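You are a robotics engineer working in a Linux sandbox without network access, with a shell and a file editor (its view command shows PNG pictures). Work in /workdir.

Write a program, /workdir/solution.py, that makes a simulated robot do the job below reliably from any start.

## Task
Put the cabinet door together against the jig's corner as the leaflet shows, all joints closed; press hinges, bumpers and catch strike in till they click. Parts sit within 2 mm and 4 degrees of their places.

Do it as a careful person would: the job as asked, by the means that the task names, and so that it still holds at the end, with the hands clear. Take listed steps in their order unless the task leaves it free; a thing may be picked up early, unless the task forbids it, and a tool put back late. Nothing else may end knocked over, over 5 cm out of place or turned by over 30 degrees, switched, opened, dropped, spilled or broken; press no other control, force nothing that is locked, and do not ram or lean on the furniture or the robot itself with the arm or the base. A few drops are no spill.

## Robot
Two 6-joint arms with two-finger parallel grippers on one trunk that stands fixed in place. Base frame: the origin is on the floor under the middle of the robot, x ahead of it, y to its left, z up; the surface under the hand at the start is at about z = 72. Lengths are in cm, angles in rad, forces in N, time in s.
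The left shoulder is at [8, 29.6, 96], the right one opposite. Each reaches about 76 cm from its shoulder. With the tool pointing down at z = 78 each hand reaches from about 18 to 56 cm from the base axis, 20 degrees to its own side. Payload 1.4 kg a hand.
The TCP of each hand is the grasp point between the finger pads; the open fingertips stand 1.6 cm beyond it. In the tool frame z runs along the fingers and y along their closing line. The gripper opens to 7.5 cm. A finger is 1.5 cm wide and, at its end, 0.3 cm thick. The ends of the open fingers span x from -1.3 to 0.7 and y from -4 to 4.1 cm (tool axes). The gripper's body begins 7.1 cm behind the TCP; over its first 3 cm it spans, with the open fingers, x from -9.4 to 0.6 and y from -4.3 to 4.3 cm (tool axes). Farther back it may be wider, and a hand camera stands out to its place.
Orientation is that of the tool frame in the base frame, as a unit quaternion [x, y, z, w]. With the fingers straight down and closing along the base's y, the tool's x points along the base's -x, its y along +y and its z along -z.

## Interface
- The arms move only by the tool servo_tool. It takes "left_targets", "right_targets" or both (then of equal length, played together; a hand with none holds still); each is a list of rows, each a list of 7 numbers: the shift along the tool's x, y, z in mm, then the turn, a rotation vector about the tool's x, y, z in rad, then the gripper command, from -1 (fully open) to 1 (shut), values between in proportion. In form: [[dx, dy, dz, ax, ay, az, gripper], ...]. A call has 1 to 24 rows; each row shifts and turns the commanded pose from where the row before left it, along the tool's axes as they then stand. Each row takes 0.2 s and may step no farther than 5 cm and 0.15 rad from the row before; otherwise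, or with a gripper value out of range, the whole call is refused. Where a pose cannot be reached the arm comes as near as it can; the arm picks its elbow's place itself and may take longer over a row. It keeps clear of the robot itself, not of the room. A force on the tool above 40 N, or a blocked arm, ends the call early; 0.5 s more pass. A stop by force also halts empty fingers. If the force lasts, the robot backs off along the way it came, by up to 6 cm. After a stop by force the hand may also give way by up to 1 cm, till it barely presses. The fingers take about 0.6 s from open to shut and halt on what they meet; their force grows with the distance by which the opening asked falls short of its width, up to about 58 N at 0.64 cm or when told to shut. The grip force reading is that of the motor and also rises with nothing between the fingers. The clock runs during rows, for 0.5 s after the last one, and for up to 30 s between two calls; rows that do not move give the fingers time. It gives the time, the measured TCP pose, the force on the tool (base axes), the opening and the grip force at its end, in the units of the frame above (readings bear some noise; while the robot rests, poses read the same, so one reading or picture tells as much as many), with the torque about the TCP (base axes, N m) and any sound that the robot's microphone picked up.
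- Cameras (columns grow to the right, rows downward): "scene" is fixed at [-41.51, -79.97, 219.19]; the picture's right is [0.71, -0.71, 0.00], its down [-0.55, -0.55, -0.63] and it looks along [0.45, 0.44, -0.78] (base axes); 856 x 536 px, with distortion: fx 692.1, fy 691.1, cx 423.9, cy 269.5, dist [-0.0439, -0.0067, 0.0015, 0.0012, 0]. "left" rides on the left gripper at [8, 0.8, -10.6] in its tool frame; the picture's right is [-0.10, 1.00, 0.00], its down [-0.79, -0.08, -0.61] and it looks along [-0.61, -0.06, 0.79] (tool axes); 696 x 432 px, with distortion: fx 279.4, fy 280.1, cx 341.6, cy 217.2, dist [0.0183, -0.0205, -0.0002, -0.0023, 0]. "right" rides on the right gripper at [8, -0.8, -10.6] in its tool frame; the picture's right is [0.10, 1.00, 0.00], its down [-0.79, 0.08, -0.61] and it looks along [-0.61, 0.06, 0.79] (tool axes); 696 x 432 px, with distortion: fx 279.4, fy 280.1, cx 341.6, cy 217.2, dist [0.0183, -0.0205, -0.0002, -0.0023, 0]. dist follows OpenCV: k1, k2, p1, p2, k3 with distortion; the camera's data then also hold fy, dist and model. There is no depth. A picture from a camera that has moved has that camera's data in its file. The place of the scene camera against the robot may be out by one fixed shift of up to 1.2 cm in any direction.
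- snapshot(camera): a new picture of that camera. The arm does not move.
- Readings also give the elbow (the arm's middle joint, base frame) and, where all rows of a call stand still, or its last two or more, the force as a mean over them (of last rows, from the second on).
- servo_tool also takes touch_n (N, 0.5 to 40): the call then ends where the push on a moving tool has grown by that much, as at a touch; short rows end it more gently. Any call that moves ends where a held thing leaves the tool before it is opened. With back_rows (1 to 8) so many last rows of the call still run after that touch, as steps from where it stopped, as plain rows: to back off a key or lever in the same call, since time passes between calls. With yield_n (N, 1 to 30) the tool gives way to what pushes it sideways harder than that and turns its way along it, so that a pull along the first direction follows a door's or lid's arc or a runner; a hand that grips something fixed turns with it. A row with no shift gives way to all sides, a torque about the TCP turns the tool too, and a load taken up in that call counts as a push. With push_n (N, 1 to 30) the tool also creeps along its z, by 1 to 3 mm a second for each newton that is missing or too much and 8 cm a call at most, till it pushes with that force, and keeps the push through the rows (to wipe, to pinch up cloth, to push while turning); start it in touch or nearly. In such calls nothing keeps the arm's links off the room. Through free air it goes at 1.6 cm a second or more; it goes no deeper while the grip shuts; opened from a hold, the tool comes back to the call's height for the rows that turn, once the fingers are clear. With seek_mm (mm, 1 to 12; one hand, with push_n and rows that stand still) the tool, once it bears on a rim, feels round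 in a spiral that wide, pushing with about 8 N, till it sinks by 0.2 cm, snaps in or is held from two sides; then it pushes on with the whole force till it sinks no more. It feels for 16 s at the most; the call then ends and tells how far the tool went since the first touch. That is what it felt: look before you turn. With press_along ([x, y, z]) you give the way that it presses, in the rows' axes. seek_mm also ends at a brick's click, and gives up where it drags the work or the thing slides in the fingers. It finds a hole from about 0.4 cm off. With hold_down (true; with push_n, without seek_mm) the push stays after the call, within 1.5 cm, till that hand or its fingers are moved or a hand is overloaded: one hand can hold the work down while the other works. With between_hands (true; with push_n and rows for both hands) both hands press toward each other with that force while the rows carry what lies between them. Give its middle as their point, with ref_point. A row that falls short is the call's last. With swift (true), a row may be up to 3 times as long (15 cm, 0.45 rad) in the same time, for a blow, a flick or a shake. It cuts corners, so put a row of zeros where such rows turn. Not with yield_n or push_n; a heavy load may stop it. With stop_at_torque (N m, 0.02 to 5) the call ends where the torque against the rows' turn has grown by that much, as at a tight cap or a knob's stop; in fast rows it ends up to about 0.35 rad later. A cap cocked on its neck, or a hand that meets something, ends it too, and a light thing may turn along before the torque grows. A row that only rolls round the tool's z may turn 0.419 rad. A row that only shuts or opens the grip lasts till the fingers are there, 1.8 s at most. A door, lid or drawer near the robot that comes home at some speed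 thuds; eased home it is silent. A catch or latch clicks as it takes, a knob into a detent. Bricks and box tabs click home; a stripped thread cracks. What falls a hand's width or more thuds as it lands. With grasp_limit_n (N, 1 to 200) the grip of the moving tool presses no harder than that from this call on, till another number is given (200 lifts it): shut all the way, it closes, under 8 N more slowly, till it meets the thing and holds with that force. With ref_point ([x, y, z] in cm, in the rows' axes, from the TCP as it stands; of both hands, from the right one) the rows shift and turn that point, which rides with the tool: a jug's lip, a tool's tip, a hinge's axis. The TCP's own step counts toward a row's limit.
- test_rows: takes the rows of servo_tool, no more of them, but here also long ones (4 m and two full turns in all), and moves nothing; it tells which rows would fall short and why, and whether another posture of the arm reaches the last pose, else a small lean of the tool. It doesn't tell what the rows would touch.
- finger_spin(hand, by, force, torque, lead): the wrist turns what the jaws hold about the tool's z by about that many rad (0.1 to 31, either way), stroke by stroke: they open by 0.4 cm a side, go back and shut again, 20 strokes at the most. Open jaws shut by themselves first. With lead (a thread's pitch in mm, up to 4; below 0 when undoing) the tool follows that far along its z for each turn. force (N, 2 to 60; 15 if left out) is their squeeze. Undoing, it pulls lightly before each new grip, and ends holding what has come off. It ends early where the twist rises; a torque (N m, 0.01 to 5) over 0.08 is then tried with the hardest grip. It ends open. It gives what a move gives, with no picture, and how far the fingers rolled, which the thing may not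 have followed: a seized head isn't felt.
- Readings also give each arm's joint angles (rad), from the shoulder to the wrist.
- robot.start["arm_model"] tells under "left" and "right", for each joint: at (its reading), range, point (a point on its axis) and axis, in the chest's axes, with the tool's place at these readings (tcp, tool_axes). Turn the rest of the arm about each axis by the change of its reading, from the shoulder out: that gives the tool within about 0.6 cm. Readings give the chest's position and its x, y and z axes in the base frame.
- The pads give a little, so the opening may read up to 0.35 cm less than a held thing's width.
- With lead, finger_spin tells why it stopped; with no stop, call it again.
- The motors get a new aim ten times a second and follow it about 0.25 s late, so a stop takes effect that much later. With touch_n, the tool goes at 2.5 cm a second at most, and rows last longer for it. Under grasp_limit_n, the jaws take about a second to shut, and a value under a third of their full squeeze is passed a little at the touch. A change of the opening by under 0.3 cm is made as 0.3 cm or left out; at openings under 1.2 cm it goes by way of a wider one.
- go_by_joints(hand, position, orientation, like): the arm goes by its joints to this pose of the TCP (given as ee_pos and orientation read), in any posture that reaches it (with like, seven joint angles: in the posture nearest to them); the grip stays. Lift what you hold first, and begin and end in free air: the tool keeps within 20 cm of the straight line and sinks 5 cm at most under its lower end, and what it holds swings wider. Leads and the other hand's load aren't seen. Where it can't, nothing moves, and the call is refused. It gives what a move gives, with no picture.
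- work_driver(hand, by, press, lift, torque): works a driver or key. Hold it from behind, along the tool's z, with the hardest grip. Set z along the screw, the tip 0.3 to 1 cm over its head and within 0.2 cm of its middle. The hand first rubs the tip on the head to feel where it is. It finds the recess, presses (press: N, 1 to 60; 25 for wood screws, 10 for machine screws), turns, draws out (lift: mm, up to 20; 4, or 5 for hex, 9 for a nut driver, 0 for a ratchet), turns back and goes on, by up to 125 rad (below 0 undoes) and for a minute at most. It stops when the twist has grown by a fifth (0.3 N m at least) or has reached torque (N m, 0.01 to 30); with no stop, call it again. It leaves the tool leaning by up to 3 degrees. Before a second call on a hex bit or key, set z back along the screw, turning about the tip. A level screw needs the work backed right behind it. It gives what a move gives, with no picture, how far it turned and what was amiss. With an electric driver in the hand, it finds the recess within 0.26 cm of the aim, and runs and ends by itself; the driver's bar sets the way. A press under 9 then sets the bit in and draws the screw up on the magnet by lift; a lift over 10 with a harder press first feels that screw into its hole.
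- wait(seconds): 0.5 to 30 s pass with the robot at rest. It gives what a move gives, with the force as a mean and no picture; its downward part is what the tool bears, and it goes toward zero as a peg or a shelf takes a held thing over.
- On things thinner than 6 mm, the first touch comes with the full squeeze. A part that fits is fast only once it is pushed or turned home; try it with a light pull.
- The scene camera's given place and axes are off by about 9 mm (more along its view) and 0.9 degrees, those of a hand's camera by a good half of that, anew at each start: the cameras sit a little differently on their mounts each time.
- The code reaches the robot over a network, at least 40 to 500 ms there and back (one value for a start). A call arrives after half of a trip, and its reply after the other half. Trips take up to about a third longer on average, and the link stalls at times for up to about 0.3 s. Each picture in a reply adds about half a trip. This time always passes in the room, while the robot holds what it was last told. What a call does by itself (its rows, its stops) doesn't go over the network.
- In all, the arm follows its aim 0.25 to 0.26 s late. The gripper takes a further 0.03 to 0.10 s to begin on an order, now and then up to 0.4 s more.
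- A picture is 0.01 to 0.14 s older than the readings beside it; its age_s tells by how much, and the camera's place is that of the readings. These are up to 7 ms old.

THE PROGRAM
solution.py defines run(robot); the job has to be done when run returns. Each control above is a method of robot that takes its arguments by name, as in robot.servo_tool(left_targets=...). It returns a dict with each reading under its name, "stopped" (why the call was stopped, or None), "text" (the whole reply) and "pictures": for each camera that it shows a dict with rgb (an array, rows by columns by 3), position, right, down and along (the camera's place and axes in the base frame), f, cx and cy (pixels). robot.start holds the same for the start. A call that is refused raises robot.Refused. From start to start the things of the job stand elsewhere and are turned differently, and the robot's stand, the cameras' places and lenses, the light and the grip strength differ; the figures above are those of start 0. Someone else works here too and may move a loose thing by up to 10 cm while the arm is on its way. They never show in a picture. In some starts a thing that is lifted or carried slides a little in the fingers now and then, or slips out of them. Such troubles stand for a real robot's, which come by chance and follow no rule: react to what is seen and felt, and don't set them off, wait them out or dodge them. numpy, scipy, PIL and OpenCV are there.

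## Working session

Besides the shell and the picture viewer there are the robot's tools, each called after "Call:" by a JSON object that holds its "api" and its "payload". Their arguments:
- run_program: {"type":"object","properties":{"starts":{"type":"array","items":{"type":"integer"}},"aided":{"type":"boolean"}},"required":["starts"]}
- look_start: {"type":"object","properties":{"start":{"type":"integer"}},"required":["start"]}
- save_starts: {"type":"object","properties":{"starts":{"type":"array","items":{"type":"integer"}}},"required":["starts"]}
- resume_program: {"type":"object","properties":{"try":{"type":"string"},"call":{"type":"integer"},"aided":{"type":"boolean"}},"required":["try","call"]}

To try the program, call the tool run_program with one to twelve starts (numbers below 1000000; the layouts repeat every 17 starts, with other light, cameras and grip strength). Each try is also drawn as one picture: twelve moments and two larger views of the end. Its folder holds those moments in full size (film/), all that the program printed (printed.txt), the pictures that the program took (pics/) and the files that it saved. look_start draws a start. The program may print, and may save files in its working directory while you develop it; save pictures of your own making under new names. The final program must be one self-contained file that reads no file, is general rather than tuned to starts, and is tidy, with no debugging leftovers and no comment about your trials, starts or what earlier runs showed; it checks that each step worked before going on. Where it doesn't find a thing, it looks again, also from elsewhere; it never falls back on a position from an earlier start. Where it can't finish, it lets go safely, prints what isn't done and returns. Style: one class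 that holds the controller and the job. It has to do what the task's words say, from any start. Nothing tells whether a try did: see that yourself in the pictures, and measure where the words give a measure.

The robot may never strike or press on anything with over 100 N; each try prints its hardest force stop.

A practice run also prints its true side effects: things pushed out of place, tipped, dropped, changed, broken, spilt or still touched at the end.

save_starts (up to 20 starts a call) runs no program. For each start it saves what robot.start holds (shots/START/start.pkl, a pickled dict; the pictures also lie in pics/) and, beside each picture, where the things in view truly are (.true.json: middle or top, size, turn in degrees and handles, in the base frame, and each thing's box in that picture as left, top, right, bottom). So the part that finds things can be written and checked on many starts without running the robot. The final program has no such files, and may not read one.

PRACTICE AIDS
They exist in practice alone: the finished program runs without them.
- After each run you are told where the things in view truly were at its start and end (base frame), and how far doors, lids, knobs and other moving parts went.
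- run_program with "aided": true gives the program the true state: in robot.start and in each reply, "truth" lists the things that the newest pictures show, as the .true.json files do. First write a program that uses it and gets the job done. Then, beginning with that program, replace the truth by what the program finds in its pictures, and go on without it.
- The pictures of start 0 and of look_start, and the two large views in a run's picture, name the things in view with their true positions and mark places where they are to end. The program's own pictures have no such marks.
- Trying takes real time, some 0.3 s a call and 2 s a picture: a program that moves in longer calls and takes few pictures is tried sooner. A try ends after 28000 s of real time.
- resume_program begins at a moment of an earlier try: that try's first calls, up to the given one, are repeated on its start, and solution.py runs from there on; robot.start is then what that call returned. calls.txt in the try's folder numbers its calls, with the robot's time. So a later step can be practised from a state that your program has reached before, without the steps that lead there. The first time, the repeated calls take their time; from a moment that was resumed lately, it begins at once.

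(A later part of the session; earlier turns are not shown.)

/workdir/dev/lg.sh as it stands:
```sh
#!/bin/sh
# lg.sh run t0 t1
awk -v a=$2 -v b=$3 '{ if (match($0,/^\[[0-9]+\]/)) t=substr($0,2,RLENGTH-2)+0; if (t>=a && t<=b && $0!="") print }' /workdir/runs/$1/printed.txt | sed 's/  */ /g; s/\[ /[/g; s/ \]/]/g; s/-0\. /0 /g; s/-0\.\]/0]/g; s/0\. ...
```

```bash
cd /workdir; sh dev/lg.sh 041_start76 2140 2330 170 | grep -v "press\|anchor"; echo; sh dev/lg.sh 041_start77 2467 2700 170 | grep -v "press\|anchor"; echo;  sh dev/lg.sh 041_start79 2185 2700 170 | grep -v "press\|anchor"; echo; sh dev/lg.sh 041_start80 1908 2700 170 | grep -v "press\|anchor"; cat dev/t7.py
```

```text
[2140] touched -0.24 [-0.05 -0.21 -0.05]
[2144] swept [0.1 -0.1 -0.6]
[2150] fingertips 1 [0.13 0.22 -0.97] 5.3
[2161] fit catch stile 0.62 0.62 [0.13 0.13 0.02 0 0 0] [-20.1 -13.92 0.97]
[2161] fit bumper 0.95 0.77 [0.04 0.2 -0.02 0 0 0.] [-21.17 -25.34 1.88]
 [2178.1] TEXT heard: snap
CHECKPOINT h5 call 1029 t 2184.1
 cpu 304 rss 323
[2204] slid 0.47>0.71 [-0.03 -0.04 0.48 0.02 0.13 0.01]
[2204] fit catch stile 0.71 0.47 [0.14 -0.01 0.48 0.02 0.13 0] [-20.09 -14.06 1.43]
[2204] FAILED RuntimeError("the catch stile doesn't lie flat")
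[2216] slid 0.49>0.93 [0.09 0.43 -0.45 -0.02 -0.16 0.]
[2216] fit catch stile 0.93 0.49 [-0.1 0.02 -0.45 -0.02 -0.16 0] [-20.2 -14.04 0.99]
[2216] push hinge stile [0 1. 0.] left cost 3.2 tool [0.5 0 -0.87] [0 1. 0] aside 0 travel 0.05
[2237] pushed [0.11 -0.08 -0.25 0 0 0]
[2243] fit hinge stile 0.83 0.83 [0.01 0.01 0 0 0 0] [-2.74 -14.04 0.95]
[2243] push catch stile [0 1. 0.] left cost 3.3 tool [-0.26 0 -0.97] [0 1. 0] aside 0 travel 0.04
[2258] pushed [0.13 -0.13 -0.21 0 0 0]
[2264] fit catch stile 0.86 0.86 [-0.04 -0.02 0 0 0 0.] [-20.24 -14.06 0.99]
[2264] push catch stile [1. 0 0.] left cost 3.0 tool [0.25 0.07 -0.97] [-0.26 0.97 0] aside 0 travel -0.01
[2280] pushed [-0.16 -0.03 0.07 0 0.01 0]
[2286] slid 0.46>0.47 [0 0.03 0 0 0 0.]
[2286] fit catch stile 0.46 0.46 [0.06 0.03 0 0 0 -0.02] [-20.17 -14.03 0.95]
[2298] slid 0.60>0.80 [0.05 -0.46 -0.31 0 -0.03 0]
[2298] fit catch stile 0.8 0.6 [0 -0.53 -0.31 0 -0.03 -0.01] [-20.23 -14.59 0.64]
[2298] FAILED RuntimeError("the catch stile doesn't lie flat")
[2311] fit catch stile 0.87 0.87 [0 0.06 0 0 0 0] [-20.24 -14.53 0.64]
[2311] FAILED RuntimeError("the catch stile doesn't lie flat")
Not done: the frame's joints don't stay closed. Still to be fitted: nothing.
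CHECKPOINT x call 1087 t 2314.3
 cpu 320 rss 323
 hinge stile [-2.74 -14.04 0.95] z [0 0 1.] yaw 90
 catch stile [-20.24 -14.53 0.64] z [-0.06 0 1.] yaw 90
 rail [-11.5 -2.5 0.95] z [0 0 1.] yaw 90
 plank [-11.58 -14. 0.92] z [0 0 1.] yaw 90
 plank [-7.25 -14. 0.92] z [0 0 1.] yaw 90
 plank [-15.9 -14. 0.92] z [0 0 1.] yaw 90
 block [5.87 -44.49 0.15] z [0 0 1.] yaw 89
 hinge [-2.24 -6.04 4.6] z [0 0 1.] yaw 90
 hinge [-2.26 -22.04 4.6] z [0 0 1.] yaw 90
 bumper [-21.23 -3.02 1.64] z [-0.06 0 1.] yaw 90
 bumper [-21.38 -26.02 1.61] z [-0.06 0 1.] yaw 90
 catch strike [-21.3 -14.52 1.63] z [-0.06 0 1.] yaw 90
 rail [-11.5 -25.6 0.95] z [0 0 1.] yaw -90
CHECKPOINT end call 1088 t 2315.8
 cpu 320 rss 323
END cpu 320 wall 6534 home hcrppphhbbcr

[2491] slid 0.41>0.64 [-0.28 -0.03 0.27 0 0.26 -0.01]
[2491] fit catch stile 0.64 0.41 [0 -0.14 0.27 0.01 0.26 0] [-20.41 -14.07 1.22]
[2491] FAILED RuntimeError("the catch stile doesn't lie flat")
[2504] slid 0.48>0.96 [0.07 0.22 -0.34 0 -0.28 0.]
[2504] fit catch stile 0.96 0.48 [0.13 0.09 -0.34 0 -0.28 0] [-20.28 -13.98 0.88]
[2504] push hinge stile [0 1. 0.] left cost 3.5 tool [0.26 0 -0.97] [0 1. 0] aside 0 travel 0.00
[2535] pushed [-0.12 -0.04 -0.37 -0.01 0 0]
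[2542] fit hinge stile 0.84 0.84 [0.05 0 0 0 0 0] [-2.7 -14. 0.95]
[2542] push catch stile [0 1. 0.] left cost 3.5 tool [-0.26 0 -0.97] [0 1. 0] aside 0 travel -0.02
[2559] pushed [0.12 -0.19 0.03 -0.01 -0.01 0]
[2566] fit catch stile 0.86 0.86 [0 -0.05 0 0 0 0.] [-20.28 -14.03 0.88]
[2566] push catch stile [1. 0 0.] left cost 3.6 tool [0.26 -0.25 -0.93] [0 0.97 -0.26] aside 0 travel 0.03
[2585] pushed [0.03 0 -0.02 0 0.01 0.]
[2591] fit catch stile 0.81 0.81 [-0.04 -0.12 0 0 0 0] [-20.29 -14.15 0.95]
[2606] fit rail 0.78 0.78 [-0.04 0 0 0 0 0.] [-11.54 -25.6 0.95]
[2606] SEATED hinge stile [0.05 0 0 0 0 -0.26]
[2606] SEATED hinge stile [0.05 0 0 0 0 -0.26]
[2606] SEATED rail [-0.04 0 0 0 0 0.07]
[2606] SEATED rail [-0.04 0 0 0 0 0.07]
[2606] SEATED catch stile [-0.04 -0.15 0 0.31 -0.73 -0.09]
[2606] SEATED catch stile [-0.04 -0.15 0 0.31 -0.73 -0.09]
The door is together, and its hardware has clicked in.
CHECKPOINT end call 1177 t 2609.6
 cpu 350 rss 457
END cpu 350 wall 6941 home hcrpprhhbbcp

[2205] fit catch stile 0.98 0.98 [-0.08 -0.03 0 0 0 -0.02] [-20.43 -14.02 0.95]
[2205] push hinge stile [0 1. 0.] left cost 3.0 tool [0.5 0 -0.87] [0 1. 0] aside 0 travel 0.00
[2236] pushed [0.04 -0.13 -0.1 -0.01 0 0]
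[2242] fit hinge stile 0.84 0.84 [0.03 0 0 0 0 0] [-2.72 -14. 0.95]
[2242] push catch stile [0 1. 0.] left cost 3.4 tool [-0.5 0 -0.87] [0 1. 0] aside 0 travel 0.02
[2260] pushed [0.2 -0.17 -0.06 -0.01 -0.01 0]
[2266] fit catch stile 0.89 0.89 [0.09 -0.03 0 0 0 0.] [-20.34 -14.05 0.95]
[2266] push catch stile [1. 0 0.] left cost 6.1 tool [0 0 -1.] [0 1. 0] aside 0 travel 0.09
[2283] pushed [-0.12 -0.03 0 0 0.01 0.]
[2288] fit catch stile 0.93 0.93 [0.13 0.05 0 0 0 0.01] [-20.21 -14. 0.95]
[2301] fit rail 0.95 0.95 [0.04 0.11 0 0 0 0.] [-11.46 -25.49 0.95]
[2301] SEATED hinge stile [0.03 0 0 0 0 -0.12]
[2301] SEATED hinge stile [0.03 0 0 0 0 -0.12]
[2301] SEATED rail [0.04 0.11 0 0 0 0.1]
[2301] SEATED rail [0.04 0.11 0 0 0 0.1]
[2301] SEATED catch stile [0.04 0 0 0 0 -0.19]
[2301] SEATED catch stile [0.04 0 0 0 0 -0.19]
The door is together, and its hardware has clicked in.
CHECKPOINT end call 1164 t 2303.5
 cpu 383 rss 441
END cpu 384 wall 6558 home hcrrpphhbbcp

[1914] restless 0.1
[1920] fit catch stile 0.96 0.96 [0.01 -0.1 0 0 0 0] [-20.2 -13.98 0.95]
[1920] push hinge stile [0 1. 0.] right cost 3.1 tool [0.18 0.18 -0.97] [-0.71 0.71 0] aside 0 travel 0.00
[1935] pushed [0.21 0.18 0.11 0 0 0]
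[1940] fit hinge stile 0.78 0.78 [-0.05 0 0 0 0 0.] [-2.8 -14. 0.95]
[1940] push catch stile [0 1. 0.] right cost 2.7 tool [-0.07 0.25 -0.97] [-0.97 -0.26 0] aside 0 travel -0.02
[1954] pushed [0.25 -0.01 0.15 -0.01 0 -0.01]
[1959] fit catch stile 0.77 0.77 [0.02 0.03 0 0 0 0] [-20.18 -13.96 0.95]
[1959] push catch stile [1. 0 0.] right cost 6.5 tool [0.25 -0.07 -0.97] [-0.26 -0.97 0] aside 0 travel -0.07
[1975] pushed [0.08 -0.05 0.11 -0.01 0 0.]
[1981] slid 0.57>0.59 [0.02 -1.81 0 0 0 0]
[1981] fit catch stile 0.57 0.57 [0.14 -0.03 0 0 0 0.01] [-20.03 -13.98 0.95]
[1999] fit catch stile 0.98 0.98 [-0.02 -0.03 0 0 0 0.] [-20.2 -13.99 0.95]
[2010] fit rail 0.95 0.95 [-0.02 0.12 0 0 0 0.] [-11.52 -25.48 0.95]
[2010] SEATED hinge stile [-0.05 0 0 0 0 0.25]
[2010] SEATED hinge stile [-0.05 0 0 0 0 0.25]
[2010] SEATED rail [-0.02 0.12 0 0 0 0.06]
[2010] SEATED rail [-0.02 0.12 0 0 0 0.06]
[2010] SEATED catch stile [0.05 0.01 0 0 0 0.06]
[2010] SEATED catch stile [0.05 0.01 0 0 0 0.06]
The door is together, and its hardware has clicked in.
CHECKPOINT end call 1075 t 2012.4
 cpu 364 rss 420
END cpu 364 wall 6059 home hcrrppphbchb
from devrun import *
DoorJob.note=lambda s,*w:print('   ',*w)
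j=restore('/workdir/runs/040_start54/ck_b3.pkl',None)
V={int(v.time):v for v in views('040_start54')}
for ts in ([721],[746],[792],[797,816],[886,891]):
    vs=[load(V[t]) for t in ts]; j.things=vs[0].things; j.anchors=[t for t in j.things if t.home][:2]+j.things[:1]
    t=min((t for t in j.all(PLANK) if not t.home),key=lambda t:abs(t.pose[1,3]+14))
    print(ts,t.pose[:3,3]); t0=time.time()
    for v in vs: v.pose=j.correction(v,t.pose[:3,3])@v.pose
    f=j.refit(t,vs,loose(.6,0,0,4),0.6 if len(vs)==1 else 1.2)
    print('  ->',None if f is None else (f[:3,3],f[:3,2],tilted(f)),'%.1fs'%(time.time()-t0))
j.step=1; others=j.things=j.others(t); t0=time.time()
for f,s in j.spot(PLANK,vs,np.array([-25,-27]),np.array([0,0]),3): print(f[:3,3],f[:3,2],s)
print(time.time()-t0)
g=j.heights(j.things)
for p in ([-12,-13,0],[-12,-14.5,0],[-12,-20,0]): f=resting(PLANK,pose(p),g); print(f[:3,3],f[:3,2])
```

```bash
cd /workdir; ls; ls dev dev/src; wc -l dev/src/*; ls runs | tail -15
```

```text
dev
pics
runs
shots
solution.py
start0
v
dev:
G.pkl
__pycache__
a1.py
an1.py
an2.py
ba0.py
ba1.py
bu1.py
build.sh
bund.pkl
c1.py
c2.py
c3.py
c42.py
cache
cam.py
core0.py
d1.py
d2.py
d3.py
d4.py
d5.py
data.py
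devbot.py
devrun.py
door.py
door_old.py
e.py
e1.pkl
e1.py
e2.pkl
e2.py
e3.py
e4.py
e41.py
e42.py
e43.py
e44.py
e45.py
e5.py
e6.py
ed.py
eq.pkl
ev1.py
ev2.py
f1.py
f2.py
f3.py
fin2.py
fin3.py
finger.py
fingers.pkl
fit0.py
g1.py
g2.py
g3.py
g4.py
g5.py
g6.py
g7.py
gr1.py
gr2.py
gr3.py
h0.pkl
h1.py
h2.py
h3.py
h4.py
h5.py
h6.py
h7.py
h8.py
ins.sh
jig0.pkl
k1.py
kin.py
lay.pkl
lay.py
lg.sh
m1.py
m2.py
m3.py
m4.py
m5.py
m6.py
m7.py
m8.py
m9.py
mem.py
mont.py
o1.txt
o2.txt
o3.txt
o4.txt
p1.py
p2.py
p3.py
p4.py
p5.py
p6.py
proxy.py
q1.py
q2.py
q3.py
r1.py
r2.py
r3.py
s1.py
src
src_bak1
src_bak10
src_bak2
src_bak3
src_bak4
src_bak5
src_bak6
src_bak7
src_bak8
src_bak9
stub_whole.py
t1.py
t2.py
t3.py
t4.py
t5.py
t6.py
t7.py
v1.py
v2.py
v3.py
view.py
w1.pkl
w1.txt
w2.pkl
w2.txt
wide.py
z1.py
z2.py

dev/src:
00_head.py
10_robot.py
15_parts.py
20_pictures.py
25_fit.py
30_find.py
40_plan.py
50_class.py
60_handle.py
99_run.py
    81 dev/src/00_head.py
   155 dev/src/10_robot.py
   122 dev/src/15_parts.py
   247 dev/src/20_pictures.py
   124 dev/src/25_fit.py
   258 dev/src/30_find.py
   195 dev/src/40_plan.py
   200 dev/src/50_class.py
   871 dev/src/60_handle.py
     4 dev/src/99_run.py
  2257 total
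040_start55
040_start56
040_start57
040_start63
040_start65
040_start67
041_start70
041_start75
041_start76
041_start77
041_start78
041_start79
041_start80
041_start81
041_start83
```

```bash
cd /workdir/dev/src; sed -n 1,420p 60_handle.py
```

```text
    def survey(self):
        """Finds all parts and whatever is in the way, and lets the boards improve the calibration."""
        views = self.left.views + self.right.views
        leaflet = best_fit(LEAFLET, pose(grid([2], [-13, -11.5, -10], [BENCH])), views, loose(0.3, 0, 0, 1), 1)[0]
        self.things, self.wall = [thing_at(JIG, np.eye(4)), thing_at(LEAFLET, leaflet)], find_wall(views)
        self.anchors = self.things[:1]
        for kind in (*BOARDS, BLOCK):
            frame, score = self.spot(kind, views, BENCH_LOW, BENCH_HIGH, 3)[0]
            if score > 0.4:
                self.things.append(thing_at(kind, frame))
        for arm in self.arms:
            self.register(arm, [thing for thing in self.things[2:] if (thing.pose[1, 3] > 0) == (arm is self.left)])
        self.clutter = clutter(views, self.things, self.wall)
        views += self.sweep()
        for kind in (*BOARDS, *HARDWARE):
            if len(self.all(kind)) < (*BOARDS, *HARDWARE).count(kind):
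                self.things.append(self.find(kind, views, BENCH_LOW, BENCH_HIGH) or self.search(kind))
                self.clutter = clutter(views, self.things, self.wall)

    def others(self, *without):
        return [thing for thing in self.things if not any(thing is other for other in without)]

    def all(self, kind):
        return [thing for thing in self.things if thing.kind is kind]

    def sweep(self, distance=27):
        """Pictures of the whole bench from above."""
        return [view for spot in SWEEP for view in self.look(spot + np.zeros(3), distance)]

    def plain(self, kind, views, *without):
        """The views without the known things that could be taken for one of this kind."""
        alike = [thing for thing in self.others(*without) if thing.kind.colour in LOOK_ALIKE[kind.colour]]
        pieces = [piece for thing in alike for piece in placed(thing.kind, thing.pose)]
        pieces += FENCES + RACK if kind.colour == WOOD else wall_pieces(self.wall) if kind.colour != RUBBER else []
        return [masked(view, pieces) for view in views]

    def spot(self, kind, views, low, high, count):
        """Poses within these bounds at which the views seem to show a new thing of this kind, with their scores, the best first."""
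        plain, fits = self.plain(kind, views), []
        ground = self.heights(self.things[:2] if kind.rims is not None else [thing for thing in self.things if thing.kind.rims is not None])
        if kind is not HINGE:
            ground = np.where(self.clutter > 3.5, self.clutter, np.maximum(ground, 0.2 if kind is PLANK else BENCH))
        for guess in proposals(kind, plain, low, high, ground, count):
            if kind.rims is None:
                guesses = likely_poses(kind, plain, guess, 2.5 if kind is HINGE else 1)
            else:
                guesses = list(guess @ turned(Z, [0, 180][:2 // len(kind.turns)]))
                if self.step:  # once boards have been carried, one may have fallen onto something
                    guesses += [resting(kind, guess, self.heights(self.things)) for guess in guesses]
            fits.append(max((judged(kind, guess, views, plain) for guess in guesses), key=lambda fit: fit[1]))
        return sorted(fits, key=lambda fit: -fit[1])

    def find(self, kind, views, low, high):
        """A new thing of this kind within these bounds, or None. What the views leave in doubt gets a closer look."""
        best, least = None, 0.55
        for frame, score in self.spot(kind, views, low, high, 4):
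            self.note("find", kind.name, round(score, 2), frame[:3, 3], frame[:3, 2])
            if 0.3 < score < 0.66 and least < 0.6:
                middle = apply(frame, [kind.middle])[0]
                frame, score = self.spot(kind, self.look(middle, viewing_distance(kind), 2), middle[:2] - 3, middle[:2] + 3, 1)[0]
                self.note(" close", round(score, 2), frame[:3, 3], frame[:3, 2])
            if score > least:
                best, least = thing_at(kind, frame), score
        return best

    def search(self, kind):
        for distance in (32, 24):
            thing = self.find(kind, self.sweep(distance), BENCH_LOW, BENCH_HIGH)
            if thing:
                return thing
        raise RuntimeError(f"no {kind.name} is seen")

    def find_again(self, thing):
        """Looks for a thing where it was last, then round there, then all over the bench."""
        kind, middle = thing.kind, apply(thing.pose, [thing.kind.middle])[0] * [1, 1, 0] + Z
        views = self.look(middle, viewing_distance(kind) + 2, 2)
        frame, score = judged(kind, thing.pose, views, self.plain(kind, views, thing))
        self.note("again", kind.name, round(score, 2), frame[:3, 3])
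        if kind.rims is None and score > 0.64:
            thing.pose = frame
            return
        others = self.things = self.others(thing)
        try:
            low, high = np.maximum(middle[:2] - 13, BENCH_LOW), np.minimum(middle[:2] + 13, BENCH_HIGH)
            thing.pose = (self.find(kind, views, low, high) or self.search(kind)).pose
        finally:
            self.things = [*others, thing]

    # ------------------------------------------------------------ moving about and looking

    def heights(self, things):
        heights = np.full_like(self.clutter, BENCH)
        for thing in things:
            raise_map(heights, thing)
        return heights

    def relief(self, *without):
        """The height map of the bench, as grown() gives it, without these things and those in the hands."""
        return grown(np.maximum(self.clutter, self.heights(self.others(*without, self.left.held, self.right.held))))

    def travel(self, arm, goal):
        """Takes a hand through free air to a pose, with the other one out of its way."""
        other = self.right if arm is self.left else self.left
        if not other.parked:
            self.park(other)
        self.go(arm, goal)

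    def go(self, arm, goal):
        load = apply(inv(arm.grasp), outline(arm.held.kind)) if arm.held else None
        for _ in range(3):
            arm.trim = arm.trim / 2
            free = self.move((arm, *route(arm, self.relief(), goal, load)[1:]), pace=2.5 if arm.held else 4)
            self.check_hold(arm)
            if self.reply["stopped"]:
                raise RuntimeError(f"the {arm.hand} hand was {self.reply['stopped']}")
            if length(arm.tool[:3, 3] - goal[:3, 3]) > 1.5:
                self.rest(arm)
            if length(arm.tool[:3, 3] - goal[:3, 3]) <= 1.5:
                return
            self.note("OFF", twist_between(goal, arm.tool), free)
            if free:
                self.anchor(arm)
        raise RuntimeError(f"the {arm.hand} hand doesn't get where it is sent")

    def check_hold(self, arm):
        if arm.held and arm.opening < 0.5:
            raise RuntimeError(f"the {arm.held.kind.name} has slipped out")

    def look(self, point, distance, count=1):
        """Pictures of a point from about this distance, from as steeply above as can be, each from another side."""
        relief, views = self.relief(), []
        attitudes, distances = np.tile(ATTITUDES, (2, 1, 1)), np.repeat([distance, distance + 7], len(ATTITUDES))
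        stands = pose(point) @ attitudes @ pose(-np.array([8, 0, -10.6]) - np.outer(distances, SIGHT))
        sights = apply(attitudes, [SIGHT])[:, 0]
        rays_back = point + 0.5 * Z - sights[:, None] * np.arange(1, 12)[:, None]
        costs = 8 * (1 + sights[:, 2]) + distances / 3 + 3 * (under(relief, rays_back)[..., 0] > rays_back[..., 2]).any(1)
        costs = np.where(stands[:, 2, 3] > 6, costs, np.inf)
        costs = costs + [np.where(room(arm, relief, stands, arm.opening, in_flight=True) > 0.45, strain(arm, stands), np.inf)
                         for arm in self.arms]
        for _ in range(count):
            effort = [np.abs(joints_for(arm, stands) - arm.joints).max(1) / 2 + arm.parked for arm in self.arms]
            side, best = np.unravel_index((costs + effort).argmin(), costs.shape)
            if np.isinf(costs[side, best]):
                break
            self.travel(self.arms[side], stands[best])
            views.append(self.snapshot(self.arms[side]))
            costs += 6 * np.exp(-(length(sights - sights[best]) / 0.5) ** 2)
        return views

    def refit(self, thing, views, freedom, reach=0.6, least=None):
        """The pose near a thing's own that new pictures show it at, or None if they don't show it with this least score."""
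        kind = exposed(thing, self.relief(thing))
        if kind.rims is not None:
            hardware = [piece for other in self.things if other.kind.rims is None for piece in placed(other.kind, other.pose)]
            views = [masked(view, hardware) for view in views]
        plain = self.plain(kind, views, thing)
        frame, score, share = fitted(kind, thing.pose, views, plain, freedom, reach)
        if kind.rims is not None and score < 0.6:
            # The board may have slid along itself or, as two views can tell, have come to lie on something.
            slid = frame @ pose(np.outer([-1.8, -0.9, 0, 0.9, 1.8], kind.lengthwise))
            other, better = best_fit(kind, slid, views, np.r_[freedom, (len(views) > 1) * loose(0, 0.5, 5, 0)], reach)
            self.note("  slid %.2f>%.2f" % (score, better), twist_between(frame, other))
            if better > score + 0.15:
                frame, score = other, better
        elif max(project(view, apply(frame, kind.points))[1].mean() for view in plain) < 0.4:
            score = max(score, share - 0.17)
        self.note("  fit", thing.kind.name, round(score, 2), round(share, 2), twist_between(thing.pose, frame), frame[:3, 3])
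        return frame if score > (least or (0.28 if kind.rims is None else 0.48)) else None

    def confirm(self, thing, views, freedom=None, **options):
        """Updates a thing's pose from new pictures; true if it is there."""
        if freedom is None:
            freedom = loose(0.6, 0, 0, 4 if thing.kind.rims is not None else 10 * (abs(thing.pose[2, 2]) < 0.9 or thing.kind is HINGE))
        frame = self.refit(thing, views, freedom, **options)
        if frame is not None:
            shift_to(thing, frame)
        return frame is not None

    def correction(self, view, spot):
        """The small move that puts a view right, by what it shows round a spot of the jig and of the boards fast in it."""
        rims = []
        for thing in self.anchors:
            points, directions = np.moveaxis(exposed(thing, self.relief(thing)).rims, 1, 0)
            rims.append(np.stack([apply(thing.pose, points) - spot, directions @ thing.pose[:3, :3].T], 1))
        hiding = [piece for thing in self.others(*self.anchors) for piece in placed(thing.kind, thing.pose)]
        frame, share = fit_edges(SimpleNamespace(colour=WOOD, rims=np.concatenate(rims), lengthwise=0 * X), pose(spot), [masked(view, hiding)],
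                                 loose(0.2, 0.25, 0.4, 0.4), 0.5)
        self.note("  anchor %.2f" % share, twist_between(pose(spot), frame) * np.repeat([1, 57], 3))
        return pose(spot) @ inv(frame) if share > 0.35 else np.eye(4)

    def gauge(self, thing, arm=None):
        """Measures where a board lies in the jig, from where this hand is or else from above."""
        def shown(views, reach, least):
            for view in views:
                view.pose = self.correction(view, thing.pose[:3, 3]) @ view.pose
            return self.confirm(thing, views, reach=reach, least=least)

        if not (arm and shown([self.snapshot(arm)], 0.6, 0.58) or shown(self.look(thing.pose[:3, 3], 24, 2), 1.2, 0.42)):
            raise RuntimeError(f"the {thing.kind.name} isn't where it was")
        if tilted(thing.pose):
            raise RuntimeError(f"the {thing.kind.name} doesn't lie flat")

    def note(self, *words):
        print(f"[{self.reply['time']:.0f}]", *words)

    # ------------------------------------------------------------ carrying

    def stages(self, thing, relief):
        """Poses at which the thing could be put down for a new grip: on flat, free places before the robot.

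        Hardware stays off the jig, but it may wait on the finished door: a bumper on the planks, the rest on the rails.
        """
        kind, places = thing.kind, grid(np.arange(-24, 0, 2.5), np.arange(-55.4, 26, 2.3), [0])
        places[:, 2] = under(relief, places)[:, 0]
        places = places[under(relief, places)[:, 5] < places[:, 2] + 0.7]
        x, _, z = places.T
        on_door = self.all(CATCH_STILE)[0].home & (np.abs(x + 11.5) < 3) & (np.abs(z - (1.22 if kind is BUMPER else 1.9)) < 0.05)
        on_floor, chosen = np.isclose(z, BENCH, atol=0.01) | np.isclose(z, 0, atol=0.01), []
        for index, rest in enumerate(kind.rests[:2 if kind is BUMPER else None]):
            poses = pose(places)[:, None] @ turned(Z, np.arange(0, 360, 30)) @ rest
            points, feet = apply(poses, outline(kind)), apply(rest, outline(kind))[:, 2] < 0.3
            ground = under(relief, points) - z[:, None, None, None]
            fits = on_floor[:, None] & (points[..., 0].min(-1) > -29) & (kind.rims is not None or ~near_jig(points, 2.5))
            fits |= on_door[:, None] & (index == 0)
            fits &= (ground[..., 3].max(-1) < 0.05) & (ground[..., feet, 0].min(-1) > -0.05)
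            worth = np.where(fits.any(1), fits.mean(1), -9) - 0.02 * length(places - apply(base_of(self.left), [[37, 0, 72]]))
            for _ in range(5):
                best = worth.argmax()
                chosen.append(poses[best][fits[best]])
                worth[length(places - places[best]) < max(9, length(kind.points[:, :2]).max())] = -99
        return np.concatenate(chosen)

    def plan(self, thing, goals, penalties, aside=False, skews=(0,), spacing=7.5):
        """The first step of the cheapest way to one of the goals: the hand, its grasp and opening, and where to let go.

        A thing that is to go aside, or is taken askew by one of these angles about the vertical, is only laid down again.
        """
        kind, (grasps, costs, widths) = thing.kind, grasps_of(thing.kind, spacing)
        relief, around = self.relief(thing), self.relief()
        turns, blind, (lie, sink) = kind.turns, 6 if kind is HINGE else 14, levelled(thing)
        goals, penalties = (goals[:, None] @ turns).reshape(-1, 4, 4), np.repeat(penalties, len(turns))
        failures = np.zeros((2, 1, len(grasps)))
        for step in thing.tried:
            unlike = length(twist_between(step.grasp, grasps) * np.repeat([0.7, 3], 3))
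            failures[int(step.arm is self.right)] += 3 * np.exp(-unlike ** 2)

        def holding(frames, relief, spare, blindness=0):
            tools = frames[:, None] @ grasps
            efforts = np.full((2, *tools.shape[:2]), np.inf)
            for (arm, effort), width in itertools.product(zip(self.arms, efforts), np.unique(widths)):
                level = (widths == width) & (np.abs(tools[..., 2, 1]) < 0.3)
                effort[level] = awkwardness(arm, relief, tools[level], min(width + spare, FULL_OPENING))
            return efforts + blindness * (kind.rims is None) * (1 + tools[..., 2, :3] @ RAY) ** 2

        def taking(skew):
            pivot = pose(apply(thing.pose, [4.4 * Z if kind is HINGE else kind.middle])[0])
            starts = pivot @ turned(Z, skew) @ inv(pivot) @ lie @ turns
            spares = np.array([0.6, 1.1, 1.9, 2.8]) + abs(skew) * length(kind.points).max() ** 0.5 / 42
            extra = 30 * (starts[:, None] @ grasps)[..., 2, 1] ** 2 + abs(skew) / 8 + costs + failures
            extra = np.where(np.isinf(holding(starts, relief, 0)) | (widths < 1.3) & (skew != 0), np.inf, extra)
            return np.stack([holding(starts, around, spare, blind) + extra for spare in spares], 1), starts, spares, skew

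        takes, starts, spares, skew = min(map(taking, skews), key=lambda way: way[0].min())
        first = takes.min((1, 2))
        if np.isinf(first.min()):
            return None
        stops, remaining, holds = goals, penalties, holding(goals, relief, 0.35, 4)
        if kind.rims is None:
            holds += (12 if kind is HINGE else 24) * (1 + (goals[:, None] @ grasps)[..., 2, 2])
        if aside or skew or (first[:, None] + holds + remaining[:, None]).min() > 17:
            stages = self.stages(thing, relief)
            between_holds = holding(stages, relief, 1.1, 1)
            stops, holds = np.concatenate([goals, stages]), np.concatenate([holds, between_holds], 1)
            retakes = between_holds + blind * (kind.rims is None) * (1 + (stages[:, None] @ grasps)[..., 2, :3] @ RAY) ** 2 + costs + 8
            remaining = np.r_[penalties, np.full(len(stages), np.inf)]
            for _ in range(3):
                remaining[len(goals):] = (retakes + (holds + remaining[:, None]).min(1)[:, None]).min((0, 2))
            remaining[:len(goals)] += np.inf if aside or skew else 0
            remaining[(skew != 0) & (np.abs(stops[:, 2, 2] - thing.pose[2, 2]) > 0.3)] = np.inf
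        total = first[:, None] + holds + remaining[:, None]
        side, stop, grasp = np.unravel_index(total.argmin(), total.shape)
        spare, start = np.unravel_index(takes[side, :, :, grasp].argmin(), takes.shape[1:3])
        self.note("plan", kind.name, self.arms[side].hand[0], "%.1f = %.1f+%.1f+%.1f+%.1f" % (total.min(), first[side, grasp] - costs[grasp], costs[grasp], holds[side, stop, grasp], remaining[stop]), "GOAL" if stop < len(goals) else "stage", stops[stop][:3, 3].round(1), stops[stop][2, 2].round(1),
                  "z", (starts[start] @ grasps[grasp])[:3, 2].round(2), (stops[stop] @ grasps[grasp])[:3, 2].round(2), "cam", (starts[start] @ grasps[grasp])[2, 0].round(1), (stops[stop] @ grasps[grasp])[2, 0].round(1), "w", widths[grasp], spares[spare].round(1), "SKEW %d" % skew if skew else "")
        if np.isinf(total.min()):
            return None
        return SimpleNamespace(thing=thing, arm=self.arms[side], grasp=grasps[grasp],
                               take=inv(thing.pose) @ pose(-sink * Z) @ starts[start] @ grasps[grasp],
                               width=widths[grasp], opening=widths[grasp] + spares[spare],
                               askew=skew != 0, release=stops[stop], last=stop < len(goals), cost=total.min())

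    def descend(self, arm, goal, height):
        """Brings the tool straight down to the goal, correcting it at this height; returns how far off it stays."""
        self.move((arm, pose(height * Z) @ goal), pace=1)
        self.settle(arm, pose(height * Z) @ goal)
        self.move((arm, goal), pace=0.4)
        return length(arm.tool[:3, 3] - goal[:3, 3])

    def hover(self, arm, tool, height):
        """The pose this high over another, or as high as the arm gets."""
        poses = pose(np.linspace(height, 2, 8)[:, None] * Z) @ tool
        return poses[np.argmax(slack(joints_for(arm, poses)) > 0.04)]

    def touch(self, arm, tool):
        """Lowers the tool till it bears lightly on what it should meet at this pose; returns how much higher that is."""
        self.descend(arm, pose(-0.6 * Z) @ tool, 1.3)
        if arm.tool[2, 3] < tool[2, 3] - 0.35:
            self.move((arm, pose(-1.1 * Z) @ tool), pace=0.4)
        return arm.tool[2, 3] - tool[2, 3]

    def relax(self, arm):
        """Takes the force off the tool where it is."""
        arm.lead = np.zeros(6)
        self.move((arm, arm.tool))

    def lift(self, arm, height):
        self.move((arm, self.hover(arm, arm.tool, height)), pace=1)

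    def sight(self, thing, step):
        """Brings the hand over a thing and measures it; returns the last view, or None if the thing isn't there.

        A board is seen from higher up first, to have its ends in view.
        """
        arm, kind, tool = step.arm, thing.kind, thing.pose @ step.take
        height = max(5 + 2.5 * min(tool[2, 0], 0), top_of(thing) + 1 - tool[2, 3] - lowest(tool))
        for higher in [0] if kind.rims is None else [8, 0]:
            self.travel(arm, self.hover(arm, tool, height + higher))
            view = self.snapshot(arm)
            if not self.confirm(thing, [view], loose(0.6, 0.1, 2, 10) if kind is HINGE else None):
                return None
        return view

    def pick(self, thing, step):
        """Takes a thing as planned; false if it lies too far from where the plan had it."""
        arm, before, kind, self.step = step.arm, thing.pose, thing.kind, step
        self.set_fingers(step.opening, arm)
        for looked in (False, True):
            view = self.sight(thing, step)
            if not view and not looked:
                self.find_again(thing)
            if length(twist_between(before, thing.pose) * [1, 1, 0, 2.5, 2.5, 2.5]) > 0.7:
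                return False
            if view:
                break
        tool, heights = thing.pose @ step.take, apply(thing.pose, kind.points)[:, 2]
        tips = tool[2, 3] + lowest(tool)
        height = min(heights.max() - tips, 1.5) + 0.4
        if kind is BUMPER and tips < heights.min() + 0.6:
            self.descend(arm, tool, height)
            thing.pose = pose(self.touch(arm, pose((heights.min() - tips) * Z) @ tool) * Z) @ thing.pose
            self.note(" ground", thing.pose[2, 3] - before[2, 3])
            self.confirm(thing, [self.snapshot(arm), *[view] * bool(view)], loose(0.4, 0.05, 0, 10 * (abs(thing.pose[2, 2]) < 0.9)))
            tool, height = thing.pose @ step.take, 0.6
        self.descend(arm, tool, height)
        trim = arm.trim
        if self.settle(arm, tool, 0.15) > (0.7 if tips < heights.min() + 0.7 else 0.5):
            raise RuntimeError(f"the fingers don't get round the {kind.name}")
        if arm.tool[2, 3] > tool[2, 3] + 0.2 and tips < heights.min() + 0.7:  # the fingertips stand on the ground
            tool, arm.trim = pose((arm.tool[2, 3] - tool[2, 3] - 0.1) * Z) @ tool, trim
            self.note(" stands", tool[2, 3] + lowest(tool) - tips)
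            self.move((arm, pose(0.2 * Z) @ tool))
        off = inv(tool) @ arm.tool
        self.set_fingers(0, arm)
        self.note(" closed", arm.opening, twist_between(tool, arm.tool))
        excess = arm.opening + 0.1 - step.width
        if not (abs(excess) < 1 if step.askew else (-0.14 if step.width == 1.4 else -0.35) < excess < 0.35):
            self.set_fingers(step.opening, arm)
            raise RuntimeError(f"the fingers missed the {kind.name}")
        arm.held, arm.grasp, arm.origin = thing, step.grasp @ pose(off[:3, 3] * (X + Z), rotvec(off) * Y), thing.pose
        self.lift(arm, 4)
        self.check_grasp(arm)
        return True

    def check_grasp(self, arm):
        """Measures how the thing lies in the fingers. How far a small one is from the camera cannot be seen."""
        thing, zero = arm.held, np.zeros(3)
        size = length(thing.kind.points).max()
        pivot = 0.08 if size > 2 else 0.05 * (1 - (arm.grasp[2, :3] @ RAY) ** 2)
        freedom = np.array([[*0.3 * np.cross(Y, RAY), *zero], [*min(0.3, size / 50) * RAY, *zero], [*0.03 * Y, *zero],
                            [*zero, *0.005 * X], [*zero, *pivot * Y], [*zero, *0.005 * Z]]) @ np.kron(np.eye(2), arm.tool[:3, :3].T)
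        freedom = freedom @ carried(apply(arm.tool, [Z])[0], thing.pose[:3, 3]).T
        found = self.confirm(thing, [self.snapshot(arm)], freedom, least=0.55 if thing.kind is HINGE else None)
        arm.grasp = inv(thing.pose) @ arm.tool
        self.note(" in hand", found, arm.opening, arm.grasp[:3, 3])
        self.check_hold(arm)

    def release(self, arm):
        """Lets go of the held thing where it is, and lifts the hand clear."""
        self.relax(arm)
        thing, arm.held = arm.held, None
        self.set_fingers(arm.opening + 0.7, arm)
        self.lift(arm, np.clip(top_of(thing) - arm.tool[2, 3] + 3, 4, 6))

    def put(self, arm, place):
        thing = arm.held
        self.travel(arm, self.hover(arm, place @ arm.grasp, 3))
        self.check_grasp(arm)
        higher = self.touch(arm, place @ arm.grasp)
        self.note(" put", round(higher, 2), twist_between(place, thing.pose))
        self.release(arm)
        thing.pose = nudged(place, twist_between(place, thing.pose) * [1, 1, 0, 0, 0, 1])

    def fetch(self, thing, goals, penalties, aside=False):
        """Takes a thing in a grasp that gets it to one of the goals, putting it down on the way as needed."""
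        for count in range(8):
            points = apply(thing.pose, thing.kind.points)
            thing.pose = pose(max(under(self.relief(thing), points)[:, 0].min() - points[:, 2].min(), 0) * Z) @ thing.pose
            step = self.plan(thing, goals, penalties, aside)
            if step is None and thing.kind.rims is None:
                step = self.plan(thing, goals, penalties, aside, np.arange(-60, 61, 10), 3)
            if step is None:
                self.loosen(thing, goals, count + (3.5 if thing.kind is HINGE else 1.5))
            elif self.pick(thing, step):
                if step.last or aside:
                    return step
                self.put(step.arm, step.release)
                if step.askew:
                    self.find_again(thing)
        raise RuntimeError(f"no hand gets the {thing.kind.name} to its place")
```

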